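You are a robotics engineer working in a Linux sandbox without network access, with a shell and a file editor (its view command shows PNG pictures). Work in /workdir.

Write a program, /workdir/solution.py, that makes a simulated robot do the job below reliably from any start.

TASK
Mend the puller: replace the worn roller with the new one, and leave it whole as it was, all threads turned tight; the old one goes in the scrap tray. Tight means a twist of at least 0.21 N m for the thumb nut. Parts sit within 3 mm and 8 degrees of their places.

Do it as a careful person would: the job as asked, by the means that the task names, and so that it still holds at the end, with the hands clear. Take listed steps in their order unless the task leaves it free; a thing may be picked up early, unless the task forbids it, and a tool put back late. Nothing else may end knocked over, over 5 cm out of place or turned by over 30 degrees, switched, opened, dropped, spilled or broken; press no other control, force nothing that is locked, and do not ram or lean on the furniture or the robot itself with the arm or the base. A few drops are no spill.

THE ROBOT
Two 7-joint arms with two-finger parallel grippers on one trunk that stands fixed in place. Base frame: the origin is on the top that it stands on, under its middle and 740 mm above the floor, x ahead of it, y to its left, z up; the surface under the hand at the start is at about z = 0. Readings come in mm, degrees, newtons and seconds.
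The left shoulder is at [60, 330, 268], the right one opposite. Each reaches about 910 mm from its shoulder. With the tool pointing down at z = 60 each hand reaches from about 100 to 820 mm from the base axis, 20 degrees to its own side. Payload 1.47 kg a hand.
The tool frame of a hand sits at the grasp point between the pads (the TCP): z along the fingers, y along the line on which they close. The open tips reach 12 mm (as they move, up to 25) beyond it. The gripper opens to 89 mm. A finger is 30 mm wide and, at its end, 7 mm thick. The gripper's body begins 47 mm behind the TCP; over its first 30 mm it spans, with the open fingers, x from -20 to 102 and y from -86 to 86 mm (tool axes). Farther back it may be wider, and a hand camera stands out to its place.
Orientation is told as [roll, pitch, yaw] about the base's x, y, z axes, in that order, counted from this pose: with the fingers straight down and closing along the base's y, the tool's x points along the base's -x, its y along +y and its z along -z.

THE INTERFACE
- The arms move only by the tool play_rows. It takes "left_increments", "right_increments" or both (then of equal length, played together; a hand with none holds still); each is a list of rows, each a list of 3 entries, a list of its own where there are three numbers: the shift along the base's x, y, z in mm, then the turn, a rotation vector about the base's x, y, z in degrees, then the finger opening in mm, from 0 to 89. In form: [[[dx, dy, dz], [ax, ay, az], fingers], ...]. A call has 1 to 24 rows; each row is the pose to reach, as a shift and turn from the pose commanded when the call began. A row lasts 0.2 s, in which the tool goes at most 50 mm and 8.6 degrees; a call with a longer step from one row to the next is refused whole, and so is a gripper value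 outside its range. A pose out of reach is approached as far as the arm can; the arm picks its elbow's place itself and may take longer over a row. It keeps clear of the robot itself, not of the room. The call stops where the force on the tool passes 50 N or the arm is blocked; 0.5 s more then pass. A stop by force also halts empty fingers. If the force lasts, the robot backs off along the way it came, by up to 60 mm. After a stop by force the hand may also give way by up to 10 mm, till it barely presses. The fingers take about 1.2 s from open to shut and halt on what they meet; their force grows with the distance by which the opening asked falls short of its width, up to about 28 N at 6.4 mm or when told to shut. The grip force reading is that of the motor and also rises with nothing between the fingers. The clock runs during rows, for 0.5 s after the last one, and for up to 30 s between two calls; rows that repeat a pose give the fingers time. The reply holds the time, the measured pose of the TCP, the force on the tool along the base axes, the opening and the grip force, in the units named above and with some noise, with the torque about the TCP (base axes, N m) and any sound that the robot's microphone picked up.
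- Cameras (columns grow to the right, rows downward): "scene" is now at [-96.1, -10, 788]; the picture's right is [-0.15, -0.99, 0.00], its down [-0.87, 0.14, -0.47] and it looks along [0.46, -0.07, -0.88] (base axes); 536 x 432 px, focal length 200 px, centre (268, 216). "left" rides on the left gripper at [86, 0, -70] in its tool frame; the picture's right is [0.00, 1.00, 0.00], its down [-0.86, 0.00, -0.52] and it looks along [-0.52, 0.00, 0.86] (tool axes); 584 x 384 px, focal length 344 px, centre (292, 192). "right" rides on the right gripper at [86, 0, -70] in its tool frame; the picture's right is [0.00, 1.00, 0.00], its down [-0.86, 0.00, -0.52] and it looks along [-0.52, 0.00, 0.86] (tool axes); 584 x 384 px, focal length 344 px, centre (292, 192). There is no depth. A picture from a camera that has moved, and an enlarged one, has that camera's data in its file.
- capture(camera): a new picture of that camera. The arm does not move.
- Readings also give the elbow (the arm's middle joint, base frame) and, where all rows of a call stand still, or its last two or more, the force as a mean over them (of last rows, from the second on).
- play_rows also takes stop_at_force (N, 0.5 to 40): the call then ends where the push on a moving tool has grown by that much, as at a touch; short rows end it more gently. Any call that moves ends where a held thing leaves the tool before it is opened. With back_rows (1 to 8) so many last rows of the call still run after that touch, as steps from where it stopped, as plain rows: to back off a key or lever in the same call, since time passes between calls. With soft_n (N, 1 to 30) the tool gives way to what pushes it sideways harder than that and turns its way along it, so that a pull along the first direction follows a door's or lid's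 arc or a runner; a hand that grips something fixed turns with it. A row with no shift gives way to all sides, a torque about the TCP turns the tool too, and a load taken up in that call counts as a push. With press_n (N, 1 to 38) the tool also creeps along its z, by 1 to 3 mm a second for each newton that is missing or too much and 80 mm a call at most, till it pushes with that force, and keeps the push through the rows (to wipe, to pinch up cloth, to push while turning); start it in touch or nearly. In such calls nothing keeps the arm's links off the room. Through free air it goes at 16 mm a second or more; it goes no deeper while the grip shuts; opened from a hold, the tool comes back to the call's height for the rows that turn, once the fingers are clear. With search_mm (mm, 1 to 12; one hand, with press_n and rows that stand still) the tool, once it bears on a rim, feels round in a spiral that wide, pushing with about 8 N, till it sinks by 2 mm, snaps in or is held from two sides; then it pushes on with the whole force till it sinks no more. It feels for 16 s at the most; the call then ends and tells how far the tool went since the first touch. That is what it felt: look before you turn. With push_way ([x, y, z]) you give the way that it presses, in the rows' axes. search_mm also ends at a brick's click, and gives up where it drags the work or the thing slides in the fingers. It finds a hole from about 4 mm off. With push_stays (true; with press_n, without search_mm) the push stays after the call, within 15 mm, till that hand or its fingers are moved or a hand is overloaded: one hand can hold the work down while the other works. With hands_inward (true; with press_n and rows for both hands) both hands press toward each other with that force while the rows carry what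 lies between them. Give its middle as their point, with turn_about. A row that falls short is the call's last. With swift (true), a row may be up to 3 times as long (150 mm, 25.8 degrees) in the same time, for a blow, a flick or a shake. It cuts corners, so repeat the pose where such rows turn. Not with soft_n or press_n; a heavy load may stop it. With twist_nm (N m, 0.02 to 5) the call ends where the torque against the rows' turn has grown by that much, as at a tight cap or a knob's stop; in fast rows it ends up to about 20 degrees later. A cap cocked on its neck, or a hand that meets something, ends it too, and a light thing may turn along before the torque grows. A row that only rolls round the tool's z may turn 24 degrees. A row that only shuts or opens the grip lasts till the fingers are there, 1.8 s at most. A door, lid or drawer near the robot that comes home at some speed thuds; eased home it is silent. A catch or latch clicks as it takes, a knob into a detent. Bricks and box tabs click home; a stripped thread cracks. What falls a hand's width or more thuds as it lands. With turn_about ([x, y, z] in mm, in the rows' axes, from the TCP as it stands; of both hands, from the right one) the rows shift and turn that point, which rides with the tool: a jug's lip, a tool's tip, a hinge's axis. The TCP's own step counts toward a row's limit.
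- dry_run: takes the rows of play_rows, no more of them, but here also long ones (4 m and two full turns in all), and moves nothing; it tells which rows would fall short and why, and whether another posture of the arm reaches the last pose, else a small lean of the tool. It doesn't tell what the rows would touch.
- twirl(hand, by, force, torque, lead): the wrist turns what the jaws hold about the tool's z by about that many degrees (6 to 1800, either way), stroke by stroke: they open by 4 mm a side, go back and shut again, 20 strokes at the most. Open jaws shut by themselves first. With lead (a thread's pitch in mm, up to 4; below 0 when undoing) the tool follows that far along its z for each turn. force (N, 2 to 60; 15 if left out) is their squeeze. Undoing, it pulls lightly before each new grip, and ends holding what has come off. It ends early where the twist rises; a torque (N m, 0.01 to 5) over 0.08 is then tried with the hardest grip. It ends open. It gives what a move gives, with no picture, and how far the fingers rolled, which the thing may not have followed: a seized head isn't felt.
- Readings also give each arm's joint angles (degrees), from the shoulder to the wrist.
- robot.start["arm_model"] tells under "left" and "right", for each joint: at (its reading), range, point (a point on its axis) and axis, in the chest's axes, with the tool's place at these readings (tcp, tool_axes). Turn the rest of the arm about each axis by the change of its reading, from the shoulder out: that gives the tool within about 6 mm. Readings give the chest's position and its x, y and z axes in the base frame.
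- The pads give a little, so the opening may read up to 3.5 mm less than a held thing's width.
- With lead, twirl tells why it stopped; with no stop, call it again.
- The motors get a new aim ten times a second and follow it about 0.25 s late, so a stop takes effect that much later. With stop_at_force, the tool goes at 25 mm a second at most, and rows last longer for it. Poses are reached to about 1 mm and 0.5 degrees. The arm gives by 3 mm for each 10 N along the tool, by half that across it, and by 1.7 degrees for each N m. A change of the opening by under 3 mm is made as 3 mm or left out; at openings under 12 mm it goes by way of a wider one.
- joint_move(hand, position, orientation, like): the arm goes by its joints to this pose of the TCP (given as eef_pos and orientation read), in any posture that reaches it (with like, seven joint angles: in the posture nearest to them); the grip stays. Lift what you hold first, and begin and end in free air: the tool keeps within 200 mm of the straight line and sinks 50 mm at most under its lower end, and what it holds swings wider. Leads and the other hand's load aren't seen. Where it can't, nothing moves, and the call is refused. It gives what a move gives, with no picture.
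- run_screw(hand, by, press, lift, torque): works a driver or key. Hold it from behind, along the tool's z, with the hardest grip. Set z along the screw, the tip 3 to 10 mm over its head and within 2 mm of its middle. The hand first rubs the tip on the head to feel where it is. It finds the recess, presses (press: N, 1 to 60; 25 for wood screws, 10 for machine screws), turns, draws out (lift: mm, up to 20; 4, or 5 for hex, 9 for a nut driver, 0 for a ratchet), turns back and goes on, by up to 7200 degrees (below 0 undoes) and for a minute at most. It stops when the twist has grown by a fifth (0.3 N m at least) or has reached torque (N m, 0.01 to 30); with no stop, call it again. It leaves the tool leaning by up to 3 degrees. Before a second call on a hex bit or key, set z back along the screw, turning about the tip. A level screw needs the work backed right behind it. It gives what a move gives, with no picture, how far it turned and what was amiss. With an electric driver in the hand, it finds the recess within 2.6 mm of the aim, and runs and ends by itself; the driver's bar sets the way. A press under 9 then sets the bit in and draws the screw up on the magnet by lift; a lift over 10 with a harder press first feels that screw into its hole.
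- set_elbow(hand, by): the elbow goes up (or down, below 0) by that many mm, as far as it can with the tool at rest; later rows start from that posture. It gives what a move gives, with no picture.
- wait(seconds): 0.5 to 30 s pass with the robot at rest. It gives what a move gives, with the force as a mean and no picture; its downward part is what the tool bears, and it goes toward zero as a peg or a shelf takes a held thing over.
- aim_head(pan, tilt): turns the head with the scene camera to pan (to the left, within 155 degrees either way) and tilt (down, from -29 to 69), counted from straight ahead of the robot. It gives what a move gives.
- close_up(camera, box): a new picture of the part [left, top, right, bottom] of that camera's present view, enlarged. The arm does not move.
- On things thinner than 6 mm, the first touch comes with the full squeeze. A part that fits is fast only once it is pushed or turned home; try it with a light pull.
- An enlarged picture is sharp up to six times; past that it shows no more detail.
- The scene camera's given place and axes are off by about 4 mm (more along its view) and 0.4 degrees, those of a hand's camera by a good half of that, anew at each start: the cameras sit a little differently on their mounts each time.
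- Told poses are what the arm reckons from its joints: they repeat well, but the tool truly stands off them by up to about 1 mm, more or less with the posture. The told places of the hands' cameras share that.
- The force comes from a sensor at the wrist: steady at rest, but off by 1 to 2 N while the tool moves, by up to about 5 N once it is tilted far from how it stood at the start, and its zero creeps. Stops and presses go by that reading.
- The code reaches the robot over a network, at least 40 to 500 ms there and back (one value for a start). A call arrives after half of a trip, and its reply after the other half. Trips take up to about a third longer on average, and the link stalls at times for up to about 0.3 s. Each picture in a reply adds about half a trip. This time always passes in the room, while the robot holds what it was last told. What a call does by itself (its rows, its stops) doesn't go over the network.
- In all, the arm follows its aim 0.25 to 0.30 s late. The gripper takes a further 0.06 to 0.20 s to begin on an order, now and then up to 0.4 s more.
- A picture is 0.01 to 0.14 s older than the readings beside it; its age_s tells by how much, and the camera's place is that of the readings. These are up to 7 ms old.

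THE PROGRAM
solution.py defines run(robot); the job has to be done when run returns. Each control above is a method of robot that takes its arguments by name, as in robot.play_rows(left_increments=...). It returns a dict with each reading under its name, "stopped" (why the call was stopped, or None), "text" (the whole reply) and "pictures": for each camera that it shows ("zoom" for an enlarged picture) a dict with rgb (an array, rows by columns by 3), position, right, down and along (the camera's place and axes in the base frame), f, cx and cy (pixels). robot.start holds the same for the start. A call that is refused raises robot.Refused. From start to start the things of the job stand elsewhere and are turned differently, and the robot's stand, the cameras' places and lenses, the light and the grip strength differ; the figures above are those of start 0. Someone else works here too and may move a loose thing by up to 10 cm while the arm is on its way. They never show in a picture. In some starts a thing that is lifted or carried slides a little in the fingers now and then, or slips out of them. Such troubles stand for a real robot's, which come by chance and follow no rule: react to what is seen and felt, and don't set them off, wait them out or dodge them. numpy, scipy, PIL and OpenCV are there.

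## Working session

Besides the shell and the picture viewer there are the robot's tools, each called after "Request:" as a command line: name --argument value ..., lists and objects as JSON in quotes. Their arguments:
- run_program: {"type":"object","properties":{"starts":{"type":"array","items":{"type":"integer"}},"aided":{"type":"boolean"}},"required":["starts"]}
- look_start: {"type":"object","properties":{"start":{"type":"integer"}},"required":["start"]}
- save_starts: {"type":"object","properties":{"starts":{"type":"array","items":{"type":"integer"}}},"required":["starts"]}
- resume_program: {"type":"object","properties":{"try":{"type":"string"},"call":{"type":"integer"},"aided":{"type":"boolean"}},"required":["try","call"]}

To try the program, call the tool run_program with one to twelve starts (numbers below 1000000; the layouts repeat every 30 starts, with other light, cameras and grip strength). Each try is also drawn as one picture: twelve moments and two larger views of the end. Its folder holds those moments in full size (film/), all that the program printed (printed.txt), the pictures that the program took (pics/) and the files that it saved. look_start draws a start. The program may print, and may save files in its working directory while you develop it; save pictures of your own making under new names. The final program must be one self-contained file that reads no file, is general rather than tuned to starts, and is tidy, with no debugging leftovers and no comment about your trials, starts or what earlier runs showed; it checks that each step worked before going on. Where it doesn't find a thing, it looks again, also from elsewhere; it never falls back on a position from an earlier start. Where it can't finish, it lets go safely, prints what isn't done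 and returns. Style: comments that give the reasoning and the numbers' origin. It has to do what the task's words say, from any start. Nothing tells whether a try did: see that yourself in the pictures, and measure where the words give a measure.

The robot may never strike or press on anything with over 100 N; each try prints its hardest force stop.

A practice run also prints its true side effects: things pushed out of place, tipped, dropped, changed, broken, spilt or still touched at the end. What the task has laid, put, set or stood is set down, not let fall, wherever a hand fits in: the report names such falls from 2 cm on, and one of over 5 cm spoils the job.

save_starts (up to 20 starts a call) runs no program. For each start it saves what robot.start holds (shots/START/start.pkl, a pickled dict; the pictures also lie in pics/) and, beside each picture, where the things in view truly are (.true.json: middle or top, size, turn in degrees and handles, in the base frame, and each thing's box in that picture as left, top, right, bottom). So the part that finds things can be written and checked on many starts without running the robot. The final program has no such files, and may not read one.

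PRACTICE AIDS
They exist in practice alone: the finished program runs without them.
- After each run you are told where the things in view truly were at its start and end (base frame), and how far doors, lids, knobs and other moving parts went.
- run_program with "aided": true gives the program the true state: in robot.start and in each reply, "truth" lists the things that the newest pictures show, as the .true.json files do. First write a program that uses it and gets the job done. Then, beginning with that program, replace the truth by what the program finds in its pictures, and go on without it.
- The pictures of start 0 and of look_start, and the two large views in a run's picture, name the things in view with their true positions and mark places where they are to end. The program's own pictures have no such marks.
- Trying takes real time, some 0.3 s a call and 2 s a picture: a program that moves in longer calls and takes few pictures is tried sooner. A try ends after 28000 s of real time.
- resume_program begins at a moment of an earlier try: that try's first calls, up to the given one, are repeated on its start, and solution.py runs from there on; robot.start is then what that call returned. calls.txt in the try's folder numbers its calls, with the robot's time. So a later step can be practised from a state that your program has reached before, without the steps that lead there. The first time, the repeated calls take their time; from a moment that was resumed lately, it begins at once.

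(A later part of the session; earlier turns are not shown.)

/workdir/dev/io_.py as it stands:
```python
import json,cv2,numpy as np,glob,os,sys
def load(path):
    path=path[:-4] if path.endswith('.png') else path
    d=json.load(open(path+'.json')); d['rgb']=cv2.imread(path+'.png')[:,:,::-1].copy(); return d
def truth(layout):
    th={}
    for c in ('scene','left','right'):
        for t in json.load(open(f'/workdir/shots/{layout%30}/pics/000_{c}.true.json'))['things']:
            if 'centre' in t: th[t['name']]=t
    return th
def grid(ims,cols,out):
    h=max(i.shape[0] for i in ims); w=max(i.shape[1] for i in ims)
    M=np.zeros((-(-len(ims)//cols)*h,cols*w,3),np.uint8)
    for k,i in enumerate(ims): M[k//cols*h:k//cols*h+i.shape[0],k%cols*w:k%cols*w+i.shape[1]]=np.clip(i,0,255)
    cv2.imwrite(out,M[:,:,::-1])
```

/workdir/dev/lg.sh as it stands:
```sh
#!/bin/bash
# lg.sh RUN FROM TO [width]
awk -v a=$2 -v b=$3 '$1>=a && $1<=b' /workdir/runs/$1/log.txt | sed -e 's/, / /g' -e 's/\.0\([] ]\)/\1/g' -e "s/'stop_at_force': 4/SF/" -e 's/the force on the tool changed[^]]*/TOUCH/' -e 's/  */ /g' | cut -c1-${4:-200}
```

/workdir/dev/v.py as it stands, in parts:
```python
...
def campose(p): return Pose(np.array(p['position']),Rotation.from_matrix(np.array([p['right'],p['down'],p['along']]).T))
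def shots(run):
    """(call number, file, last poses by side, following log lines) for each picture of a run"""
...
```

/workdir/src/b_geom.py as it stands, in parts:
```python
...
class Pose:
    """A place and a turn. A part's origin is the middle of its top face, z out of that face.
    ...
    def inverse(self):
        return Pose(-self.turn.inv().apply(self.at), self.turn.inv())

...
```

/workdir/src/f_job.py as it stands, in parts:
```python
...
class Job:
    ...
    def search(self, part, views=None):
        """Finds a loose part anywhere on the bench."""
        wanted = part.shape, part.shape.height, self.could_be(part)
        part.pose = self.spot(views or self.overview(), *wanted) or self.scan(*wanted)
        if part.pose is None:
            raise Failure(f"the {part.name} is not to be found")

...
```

View /tmp/a.png

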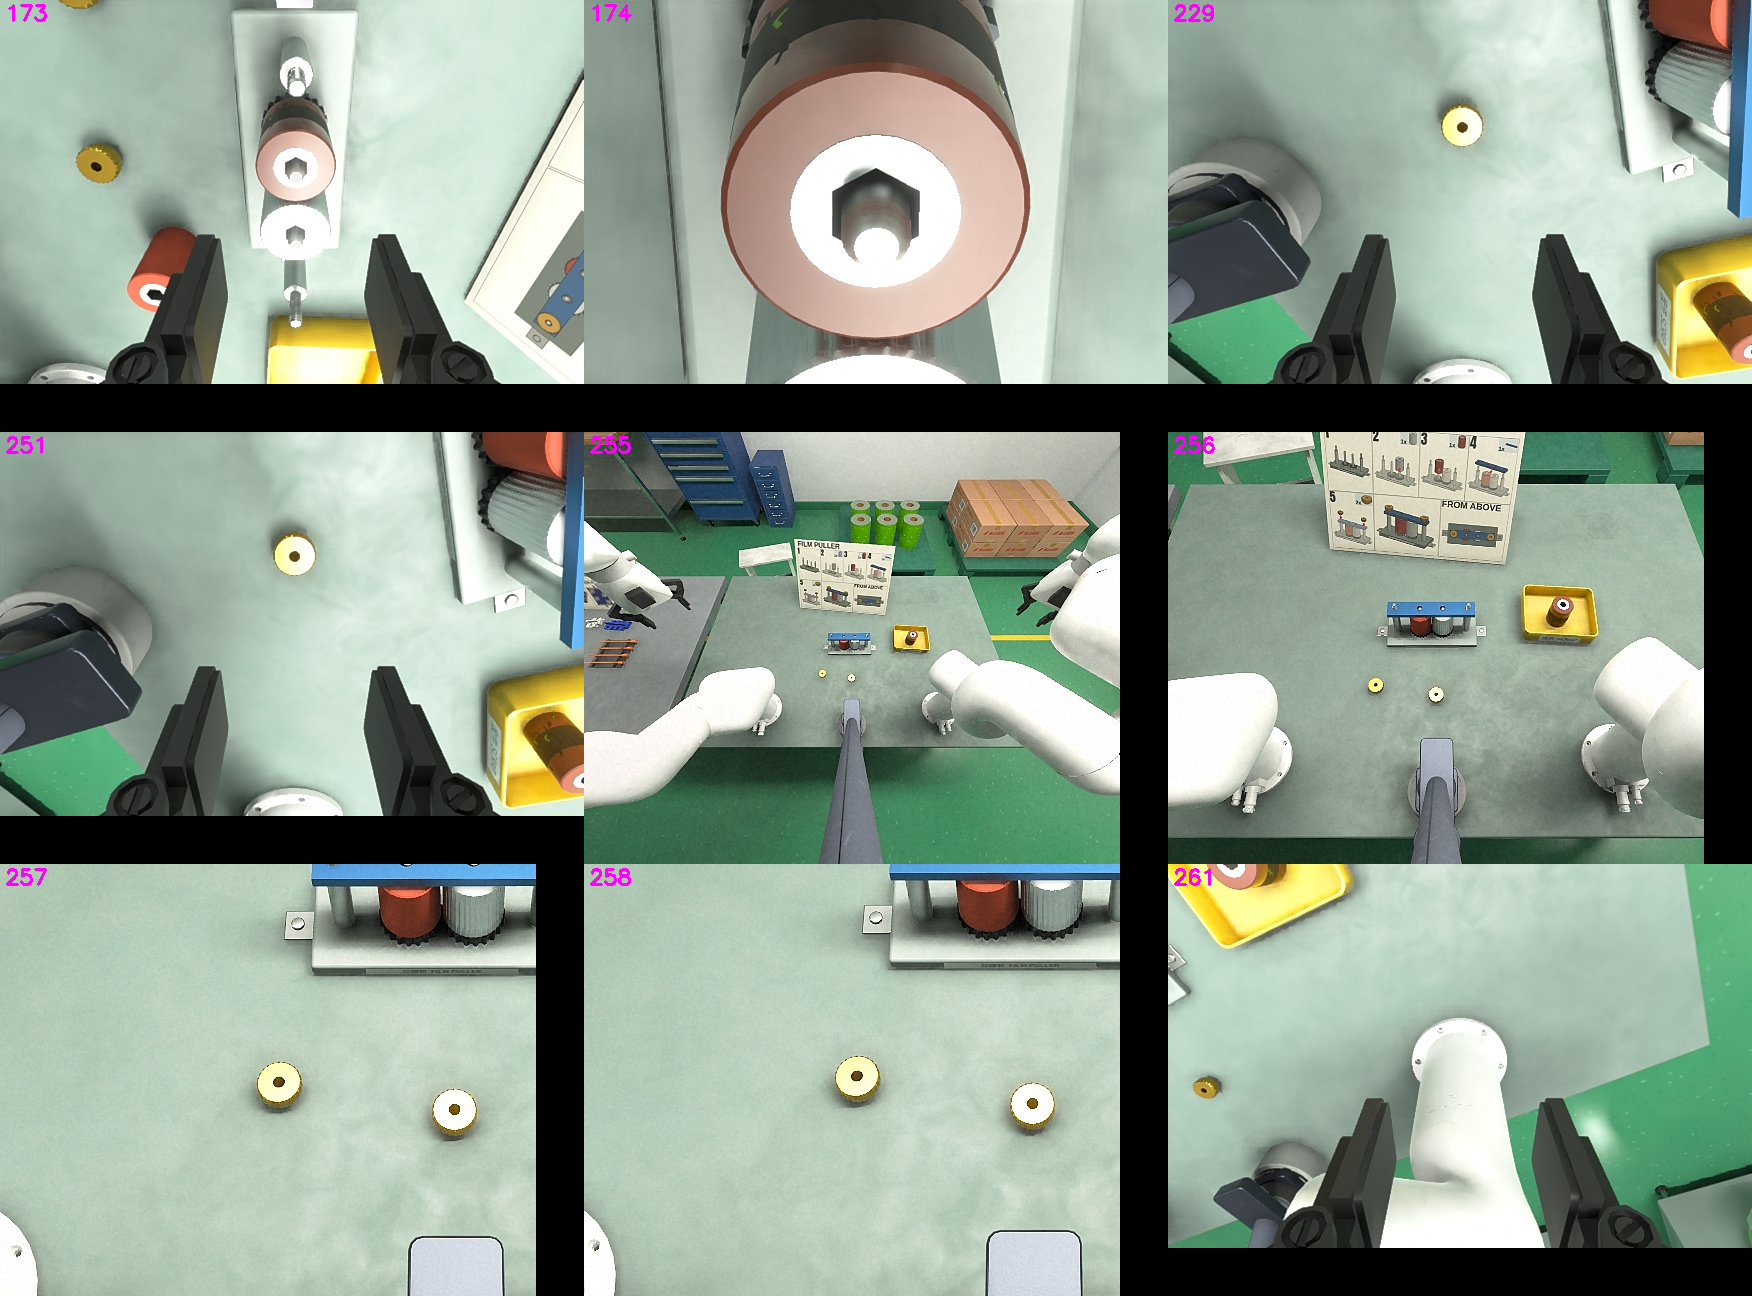

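```bash
cd /workdir && cat > dev/t8.py <<'EOF'
from v import *
import pickle
ims=[]
for s in range(30):
    st=pickle.load(open(f'/workdir/shots/{s}/start.pkl','rb'))
    o=[]
    for side in ('left','right'):
        h=Pose(np.array(st[side+'_eef_pos']),Rotation.from_euler('xyz',st[side+'_orientation'],degrees=True))
        c=h.inverse()*campose(st['pictures'][side])
        o.append('%s %s f%.0f'%(c.at,c.turn.as_euler('xyz',degrees=True),st['pictures'][side]['f']))
    if s<10: print(s,*o, st['chest position'])
    ims.append(cv2.resize(st['pictures']['scene']['rgb'],None,fx=0.6,fy=0.6,interpolation=cv2.INTER_AREA))
grid(ims,6,'/tmp/a.png')
for s in range(30):
    t=truth(s); print(s,{k[:6]:v['centre'][:2] for k,v in t.items() if k[:3] in('new','bea','scr')},end=' | ' if s%2==0 else '\n')
EOF
cd dev && python t8.py
```

```text
0 [-85.7  -1.3  70.2] [148.91   0.01  90.02] f344 [-86.2    0.63  70.5 ] [148.89   0.11  90.01] f344 [-0.2, -0.0, 268.2]
1 [-86.8    0.95  70.6 ] [148.9    0.03  90.11] f344 [-84.95   0.2   70.3 ] [148.85   0.06  90.12] f344 [-0.1, -0.1, 268.0]
2 [-86.78  -0.02  70.45] [148.84   0.1   89.93] f344 [-85.    0.3  70.1] [148.84   0.1   89.97] f344 [0.1, -0.0, 268.0]
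3 [-84.88   0.9   70.25] [148.91   0.03  89.98] f344 [-85.8   -0.75  70.4 ] [148.89  -0.01  90.04] f344 [0.0, -0.1, 267.9]
4 [-84.88   0.7   70.45] [148.91  -0.01  90.04] f344 [-85.48  -0.5   70.75] [148.85  -0.02  90.03] f344 [0.0, -0.1, 267.9]
5 [-85.9   -0.95  70.4 ] [148.84  -0.04  90.  ] f344 [-86.    0.4  70.3] [148.84  -0.02  89.93] f344 [0.0, 0.0, 268.0]
6 [-85.   -0.6  70.4] [148.86  -0.04  90.05] f344 [-86.1   -0.05  70.4 ] [148.85  -0.05  90.07] f344 [-0.0, 0.0, 268.0]
7 [-85.96  -0.79  70.2 ] [148.85  -0.04  89.98] f344 [-85.6   0.5  70.2] [148.86  -0.06  89.99] f344 [0.1, 0.0, 268.2]
8 [-85.68   0.9   70.55] [148.85  -0.02  89.98] f344 [-85.45  -0.07  70.3 ] [148.8    0.04  89.96] f344 [-0.0, 0.2, 268.0]
9 [-85.8   1.2  70.6] [148.85   0.08  90.05] f344 [-85.5  -0.5  70.3] [148.76   0.08  90.03] f344 [0.0, 0.1, 267.9]
0 {'new ro': [221.0, -89.0], 'bearin': [330.0, 10.0], 'scrap ': [360.0, -260.0]} | 1 {'new ro': [417.0, 193.0], 'bearin': [330.0, 10.0], 'scrap ': [360.0, -260.0]}
2 {'new ro': [129.0, 198.0], 'bearin': [330.0, 110.0], 'scrap ': [360.0, -160.0]} | 3 {'new ro': [75.0, 83.0], 'bearin': [180.0, 110.0], 'scrap ': [210.0, -160.0]}
4 {'new ro': [238.0, 278.0], 'bearin': [230.0, 110.0], 'scrap ': [260.0, -160.0]} | 5 {'new ro': [147.0, -3.0], 'bearin': [280.0, 10.0], 'scrap ': [310.0, -260.0]}
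6 {'new ro': [346.0, 89.0], 'bearin': [230.0, 10.0], 'scrap ': [260.0, -260.0]} | 7 {'new ro': [119.0, 133.0], 'bearin': [230.0, 60.0], 'scrap ': [260.0, -210.0]}
8 {'new ro': [233.0, 251.0], 'bearin': [280.0, 60.0], 'scrap ': [310.0, -210.0]} | 9 {'new ro': [222.0, 196.0], 'bearin': [280.0, 10.0], 'scrap ': [310.0, -260.0]}
10 {'new ro': [138.0, 65.0], 'bearin': [280.0, -90.0], 'scrap ': [310.0, -360.0]} | 11 {'new ro': [276.0, 317.0], 'bearin': [230.0, 60.0], 'scrap ': [260.0, -210.0]}
12 {'new ro': [435.0, -41.0], 'bearin': [330.0, -40.0], 'scrap ': [360.0, -310.0]} | 13 {'new ro': [380.0, 119.0], 'bearin': [330.0, -40.0], 'scrap ': [360.0, -310.0]}
14 {'new ro': [142.0, 114.0], 'bearin': [280.0, 10.0], 'scrap ': [310.0, -260.0]} | 15 {'new ro': [119.0, 32.0], 'bearin': [230.0, 60.0], 'scrap ': [260.0, -210.0]}
16 {'new ro': [154.0, 236.0], 'bearin': [280.0, 110.0], 'scrap ': [310.0, -160.0]} | 17 {'new ro': [178.0, 235.0], 'bearin': [280.0, 60.0], 'scrap ': [310.0, -210.0]}
18 {'new ro': [237.0, 185.0], 'bearin': [230.0, 10.0], 'scrap ': [260.0, -260.0]} | 19 {'new ro': [160.0, 118.0], 'bearin': [280.0, 60.0], 'scrap ': [310.0, -210.0]}
20 {'new ro': [180.0, 148.0], 'bearin': [330.0, 60.0], 'scrap ': [360.0, -210.0]} | 21 {'new ro': [255.0, 229.0], 'bearin': [330.0, 110.0], 'scrap ': [360.0, -160.0]}
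22 {'new ro': [276.0, 210.0], 'bearin': [280.0, 10.0], 'scrap ': [310.0, -260.0]} | 23 {'new ro': [325.0, 265.0], 'bearin': [330.0, 60.0], 'scrap ': [360.0, -210.0]}
24 {'new ro': [234.0, 140.0], 'bearin': [280.0, -40.0], 'scrap ': [310.0, -310.0]} | 25 {'new ro': [213.0, 221.0], 'bearin': [330.0, 10.0], 'scrap ': [360.0, -260.0]}
26 {'new ro': [237.0, 207.0], 'bearin': [330.0, 60.0], 'scrap ': [360.0, -210.0]} | 27 {'new ro': [230.0, 68.0], 'bearin': [330.0, 10.0], 'scrap ': [360.0, -260.0]}
28 {'new ro': [345.0, 281.0], 'bearin': [280.0, 10.0], 'scrap ': [310.0, -260.0]} | 29 {'new ro': [122.0, 80.0], 'bearin': [230.0, 10.0], 'scrap ': [260.0, -260.0]}
```

View /tmp/a.png

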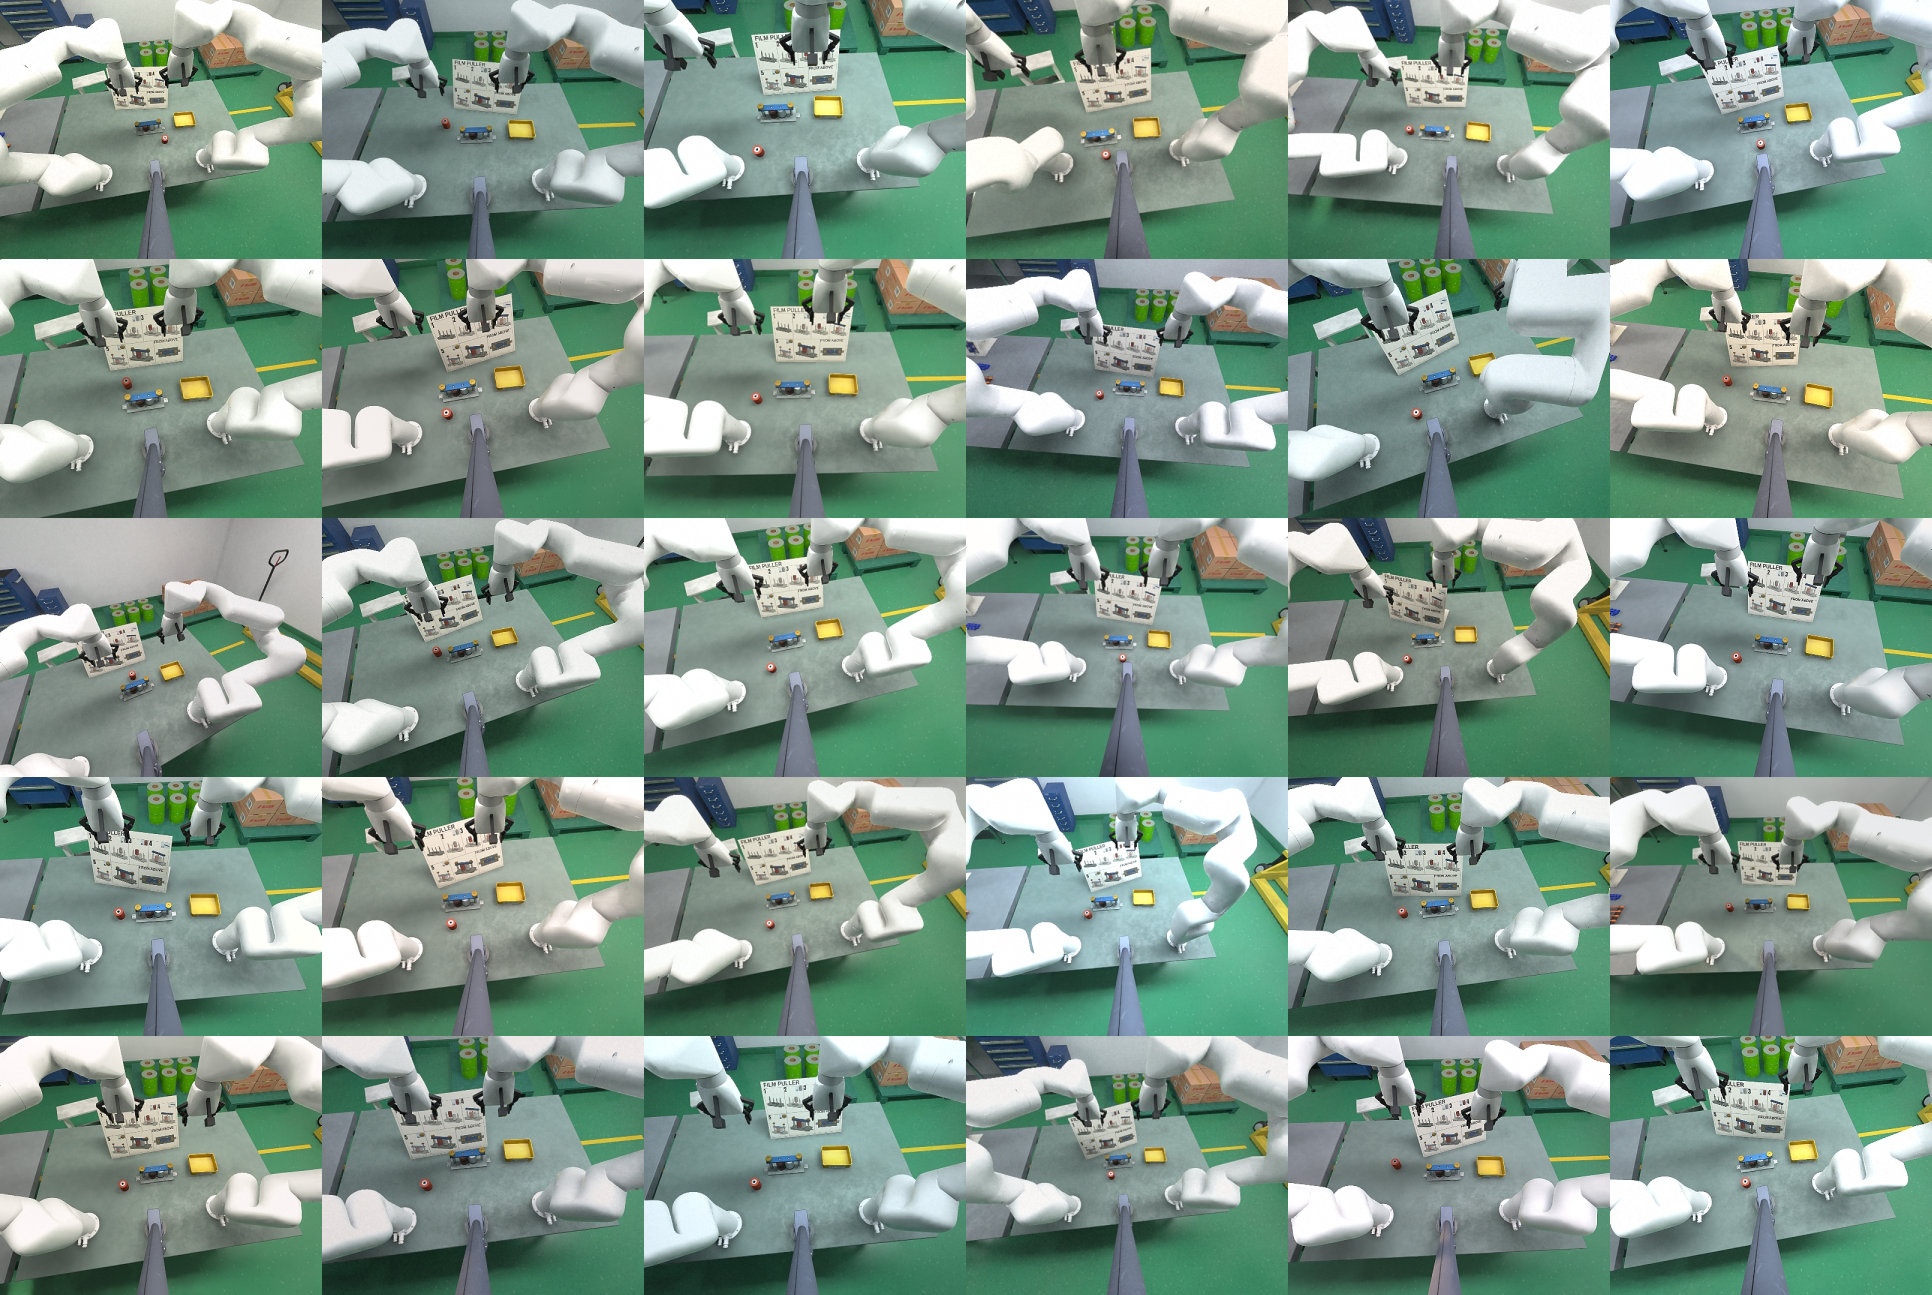

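```bash
cd /workdir && cat > dev/t9.py <<'EOF'
from v import *
CAM=Pose(np.array([-86,0,70.4]),Rotation.from_euler('xyz',[148.85,0,90],degrees=True))
for run in ('015_start0','015_start2'):
  S=shots(run); cmd=np.zeros(3); prev=None
  for n,f,last,lines in S:
    if 'right' in f and 'r' in last and n>60:
        h=campose(load(f))*CAM.inverse(); r=last['r']
        if prev is not None and ok: print(n,'cmd',cmd,'cam-cmd',h.at-prev[0].at-cmd,'read-cmd',r.at-prev[1].at-cmd,'cam-read',h.at-r.at, (h.turn*r.turn.inv()).as_rotvec(degrees=True))
        prev=(h,r); cmd=np.zeros(3); ok=True
    for l in lines:
        m=re.search(r'play r \d+ (\[.*?\])',l)
        if m:
            cmd=cmd+np.array(eval(m.group(1)))
            if 'stopped' in l: ok=False
EOF
cd dev && python t9.py
```

```text
183 cmd [  27.8 -292.    -0.2] cam-cmd [-0.45 -0.1   0.87] read-cmd [-0.4  0.1  0.6] cam-read [-0.41  0.03  0.28] [-0.02  0.05  0.07]
193 cmd [  0.5   0.5 -75. ] cam-cmd [ 0.27 -0.49 -0.08] read-cmd [ 0.6 -0.1 -0.1] cam-read [-0.36 -0.25 -0.1 ] [-0.03  0.06  0.03]
198 cmd [ -0.1  -0.4 -51.9] cam-cmd [0.46 0.23 0.24] read-cmd [ 0.3 -0.1  0.1] cam-read [-0.2   0.08  0.04] [-0.06  0.05  0.02]
203 cmd [109.2 121.6 100. ] cam-cmd [-0.31  0.69 -0.31] read-cmd [-0.3  0.8 -0.4] cam-read [-0.21 -0.03  0.13] [-0.02  0.03 -0.01]
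215 cmd [  -0.4    0.4 -125.1] cam-cmd [-0.4  -0.36  0.21] read-cmd [-1.   0.3  0.7] cam-read [-0.27 -0.06  0.22] [-0.01  0.01  0.04]
219 cmd [ -0.8  -0.2 -28.1] cam-cmd [1.01 0.07 0.4 ] read-cmd [ 1.5 -0.3  0.5] cam-read [-0.76  0.32  0.11] [0.01 0.01 0.08]
223 cmd [  30.4 -230.2  116.1] cam-cmd [-0.75  0.31  0.21] read-cmd [-1.3  0.7  0.2] cam-read [-0.21 -0.07  0.12] [-0.02  0.09  0.03]
232 cmd [  -0.3   -0.4 -119.1] cam-cmd [ 0.23 -0.07 -0.19] read-cmd [-0.5  0.  -0.3] cam-read [-0.01 -0.19  0.3 ] [-0.04 -0.    0.08]
236 cmd [ -0.5  -0.2 -33.5] cam-cmd [-0.19  0.63  0.02] read-cmd [0.5 0.4 0.2] cam-read [-0.71  0.04  0.12] [-0.05  0.08  0.02]
241 cmd [148.9  83.2 115.9] cam-cmd [-0.08  0.27 -0.6 ] read-cmd [-0.7 -0.2 -0.8] cam-read [-0.08  0.51  0.32] [-0.03 -0.01  0.03]
261 cmd [  20.2 -400.3  150. ] cam-cmd [-0.17  0.92 -0.16] read-cmd [ 0.3  0.1 -0.4] cam-read [-0.9   0.76  0.44] [-0.04  0.08  0.07]
264 cmd [ -20.2  398.5 -149.8] cam-cmd [-0.26 -0.    0.04] read-cmd [-0.8  0.4  0.3] cam-read [-0.37  0.36  0.17] [-0.03  0.04  0.04]
267 cmd [   0.8    2.2 -118.9] cam-cmd [ 0.75 -0.    0.28] read-cmd [ 0.9 -0.1  0.1] cam-read [-0.52  0.46  0.36] [-0.04  0.01  0.08]
271 cmd [ -0.7   0.  -33.6] cam-cmd [ 0.01 -0.59  0.29] read-cmd [-0.  -0.2  0.4] cam-read [-0.51  0.07  0.25] [-0.03  0.02  0.06]
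276 cmd [148.8  81.9 115.8] cam-cmd [ 0.1   0.16 -0.18] read-cmd [-0.5  0.3  0.1] cam-read [ 0.1  -0.07 -0.03] [-0.02  0.02  0.01]
289 cmd [  -0.3    0.3 -119.2] cam-cmd [ 0.2   0.3  -0.04] read-cmd [-0.3  0.4 -0.5] cam-read [-0.01 -0.17  0.39] [ 0.02 -0.05  0.02]
293 cmd [ -0.4  -0.2 -33.6] cam-cmd [-0.11  0.2   0.06] read-cmd [ 0.3 -0.1  0.4] cam-read [-0.41  0.13  0.05] [-0.01  0.07  0.07]
298 cmd [150.   82.5 116. ] cam-cmd [0.47 0.49 0.21] read-cmd [0.  0.5 0.4] cam-read [ 0.06  0.12 -0.14] [-0.01  0.06  0.04]
311 cmd [  -0.1    0.9 -119. ] cam-cmd [ 0.56  0.49 -0.32] read-cmd [ 0.1  0.5 -0.8] cam-read [-0.24  0.02  0.43] [-0.03 -0.02  0.03]
315 cmd [ -0.3   0.1 -33.4] cam-cmd [-0.46 -0.13  0.2 ] read-cmd [-0.1 -0.2  0.5] cam-read [-0.6   0.1   0.13] [-0.06 -0.01  0.04]
320 cmd [148.4  81.9 116.3] cam-cmd [ 0.75  0.61 -0.68] read-cmd [-0.1  0.7 -0.5] cam-read [ 0.25  0.01 -0.05] [-0.    0.1   0.07]
333 cmd [  -0.3    0.1 -119. ] cam-cmd [-0.16 -0.42 -0.49] read-cmd [-0.3 -0.4 -0.2] cam-read [-0.37  0.11 -0.13] [-0.02 -0.02  0.06]
337 cmd [ -0.5   0.3 -33.4] cam-cmd [0.05 0.54 0.13] read-cmd [ 0.2  0.6 -0.3] cam-read [-0.52  0.05  0.3 ] [-0.05  0.07  0.06]
342 cmd [148.8  82.2 116. ] cam-cmd [-0.28 -0.06 -0.4 ] read-cmd [-0.5 -0.5  0. ] cam-read [-0.3   0.49 -0.1 ] [-0.    0.07  0.02]
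362 cmd [  19.9 -400.3  149.9] cam-cmd [0.46 0.63 0.32] read-cmd [0.7 0.4 0.2] cam-read [-0.64  0.24  0.31] [0.01 0.   0.04]
365 cmd [ -20.5  397.4 -150.1] cam-cmd [-0.09 -0.39 -0.31] read-cmd [-0.4 -0.3 -0.6] cam-read [-0.34  0.14  0.6 ] [-0.07 -0.    0.12]
368 cmd [   0.3    2.5 -118.9] cam-cmd [-0.48 -0.78 -0.28] read-cmd [-0.2 -0.7  0.2] cam-read [-0.61  0.07  0.12] [-0.06  0.05  0.11]
372 cmd [ -0.8  -0.1 -33.5] cam-cmd [0.2  0.26 0.13] read-cmd [-0.1  0.2  0. ] cam-read [-0.32  0.13  0.25] [-0.02  0.03  0.09]
377 cmd [150.4  82.9 115.9] cam-cmd [-0.06  0.28 -0.1 ] read-cmd [-0.4  0.  -0.1] cam-read [0.03 0.41 0.25] [-0.02  0.07  0.05]
161 cmd [  24.3 -292.4    0. ] cam-cmd [-0.25  0.68  0.51] read-cmd [-0.3  0.7  0.5] cam-read [0.71 0.04 0.37] [-0.11 -0.01 -0.06]
```

```bash
cd /workdir && wc -l src/*.py && cp -r src /tmp/src_v1 && grep -h "dry" runs/015_start2/log.txt runs/015_start3/log.txt runs/014_start16/log.txt | cut -c1-330 | grep -v "every row" | head -20; dev/lg.sh 015_start12 60 200 260 | tail -12; cat runs/015_start12/printed.txt; grep -h -o '"stopped in row.*' runs/015_start0/log.txt | sort | uniq -c | sort -rn | head -5; tail -5 runs/015_start12/calls.txt | cut -c1-400
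```

```text
   14 src/a_head.py
   63 src/b_geom.py
   68 src/c_parts.py
  222 src/d_vision.py
  211 src/e_arm.py
  471 src/f_job.py
 1049 total
 165  333.4   dry right right hand would fall short: row 10, 11 (row 10: the arm would meet the other arm; short by 34.0 mm and 10.0 degrees; no clear posture reaches the last pose from here; it does with the tool turned by [-6.0, 14.0, 0.0] de
 168  339.3   dry left left hand would fall short: row 9 (row 9: joint 2, 4 at its end (1 is at the shoulder); short by 33.0 mm and 0.0 degrees; another posture of the arm reaches the last pose)
 169  339.3   dry right right hand would fall short: row 12, 13 (row 12: the arm would meet the other arm; short by 34.0 mm and 1.0 degrees; no clear posture reaches the last pose from here; it does with the tool turned by [15.0, -2.0, 0.0] deg
 170  339.3   dry left left hand would fall short: row 9 (row 9: joint 2, 4 at its end (1 is at the shoulder); short by 33.0 mm and 0.0 degrees; another posture of the arm reaches the last pose)
  80  143.6   dry right right hand would fall short: row 2, 3, 4, 5, 6, 7, 8, 9, 10, 11, 12 (row 2: the arm would meet the other arm; short by 5.0 mm and 6.0 degrees; another posture of the arm reaches the last pose)
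  81  143.6   dry right right hand would fall short: row 3 (row 3: the arm would meet the other arm; short by 10.0 mm and 6.0 degrees; another posture of the arm reaches the last pose)
  82  143.6   dry right right hand would fall short: row 2, 3, 4, 5, 6, 7, 8, 9 (row 2: the arm would meet the other arm; short by 14.0 mm and 14.0 degrees; another posture of the arm reaches the last pose)
  13   21.7   dry left left hand would fall short: row 9, 10, 11, 12, 13, 14 (row 9: joint 2, 7 at its end (1 is at the shoulder); sh
  14   21.7   dry left left hand would fall short: row 14, 15 (row 14: the arm would meet the robot's body; short by 9.0 mm and 90.0 
  19   28.7   dry right right hand would fall short: row 13, 14 (row 13: the arm would meet the other arm; short by 12.0 mm and 2.0 de
  20   28.7   dry right right hand would fall short: row 14, 15 (row 14: the arm would meet the other arm; short by 25.0 mm and 137.0 
  21   28.7   dry right right hand would fall short: row 9, 10, 11, 12, 13, 14 (row 9: joint 2, 7 at its end (1 is at the shoulder); s
 154 284.8 play r 1 [0 0 0] [0 0 0] 0 -> [330.5 -111.8 129.3] [-0.1 0 103.8] F [-1.4 0.6 0.1] M 0 w 28 j7 93.2 
 155 287.4 play r 10 [0 0 0.8] [0 0 230] 0 -> [330.3 -112.2 130.1] [0.4 -0.1 -26.2] F [-0.8 1.8 0.2] M 0 w 28 j7 -120.1 
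 156 290.4 play r 12 [0 0 12] [0 0 0] 0 {SF.0} -> [330.6 -112.7 142.2] [0.3 -0.2 -26.4] F [0.1 -0.1 -0.9] M 0 w 28 j7 -120.1 
 156 290.4 >> put_down ( right thumb nut)
 157 290.4 dry right every row is in reach
 157 290.4 << free_place ( right thumb nut) = <200.00 60.00 27.50 y-64.8 t0.0>
 158 291.6 play r 2 [-0 -0 38.1] [-0 0 -0] 0 -> [330.4 -112.4 180.3] [0.3 -0.1 -26.4] F [0.1 0.5 -0.8] M 0.01 w 28 j7 -120.5 
 158 291.6 land [-0.17 -0.35 0.3 ]
 159 294 play r 7 [-130.5 172.2 -0.1] [-0 0.1 -38.5] 0 -> [200.1 60.2 180.5] [-0.2 -0.1 -64.6] F [0.3 0 -0.3] M 0.01 w 0 j7 -51.9 ['heard: thud' 'stopped in row 7 (right hand): the held thing left the tool; the commanded pose is now the measured one']
 159 294 !! go Dropped()
 159 294 !! put_down Dropped()
 159 294 !! unscrew Dropped()
Stopped: Dropped(). Not done: take the second nut off; take the bridge off; put the worn roller in the tray; fit the new roller; fit the bridge; screw the first nut tight; screw the second nut tight
t=294 calls=159
      5 "stopped in row 19 (right hand): the force on the tool changed by as much as was asked; the commanded pose now lies on the row's line, as far along as "]
      3 "stopped in row 20 (right hand): the force on the tool changed by as much as was asked; the commanded pose now lies on the row's line, as far along as "]
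      3 "stopped in row 18 (right hand): the force on the tool changed by as much as was asked; the commanded pose now lies on the row's line, as far along as "]
      2 "stopped in row 6 (right hand): the force on the tool changed by as much as was asked; the commanded pose now lies on the row's line, as far along as t"]
      2 "stopped in row 4 (right hand): the force on the tool changed by as much as was asked; the commanded pose now lies on the row's line, as far along as t"]
155 287.4 s play_rows
156 290.4 s play_rows
157 290.6 s dry_run
158 291.6 s play_rows
159 294.0 s play_rows
```

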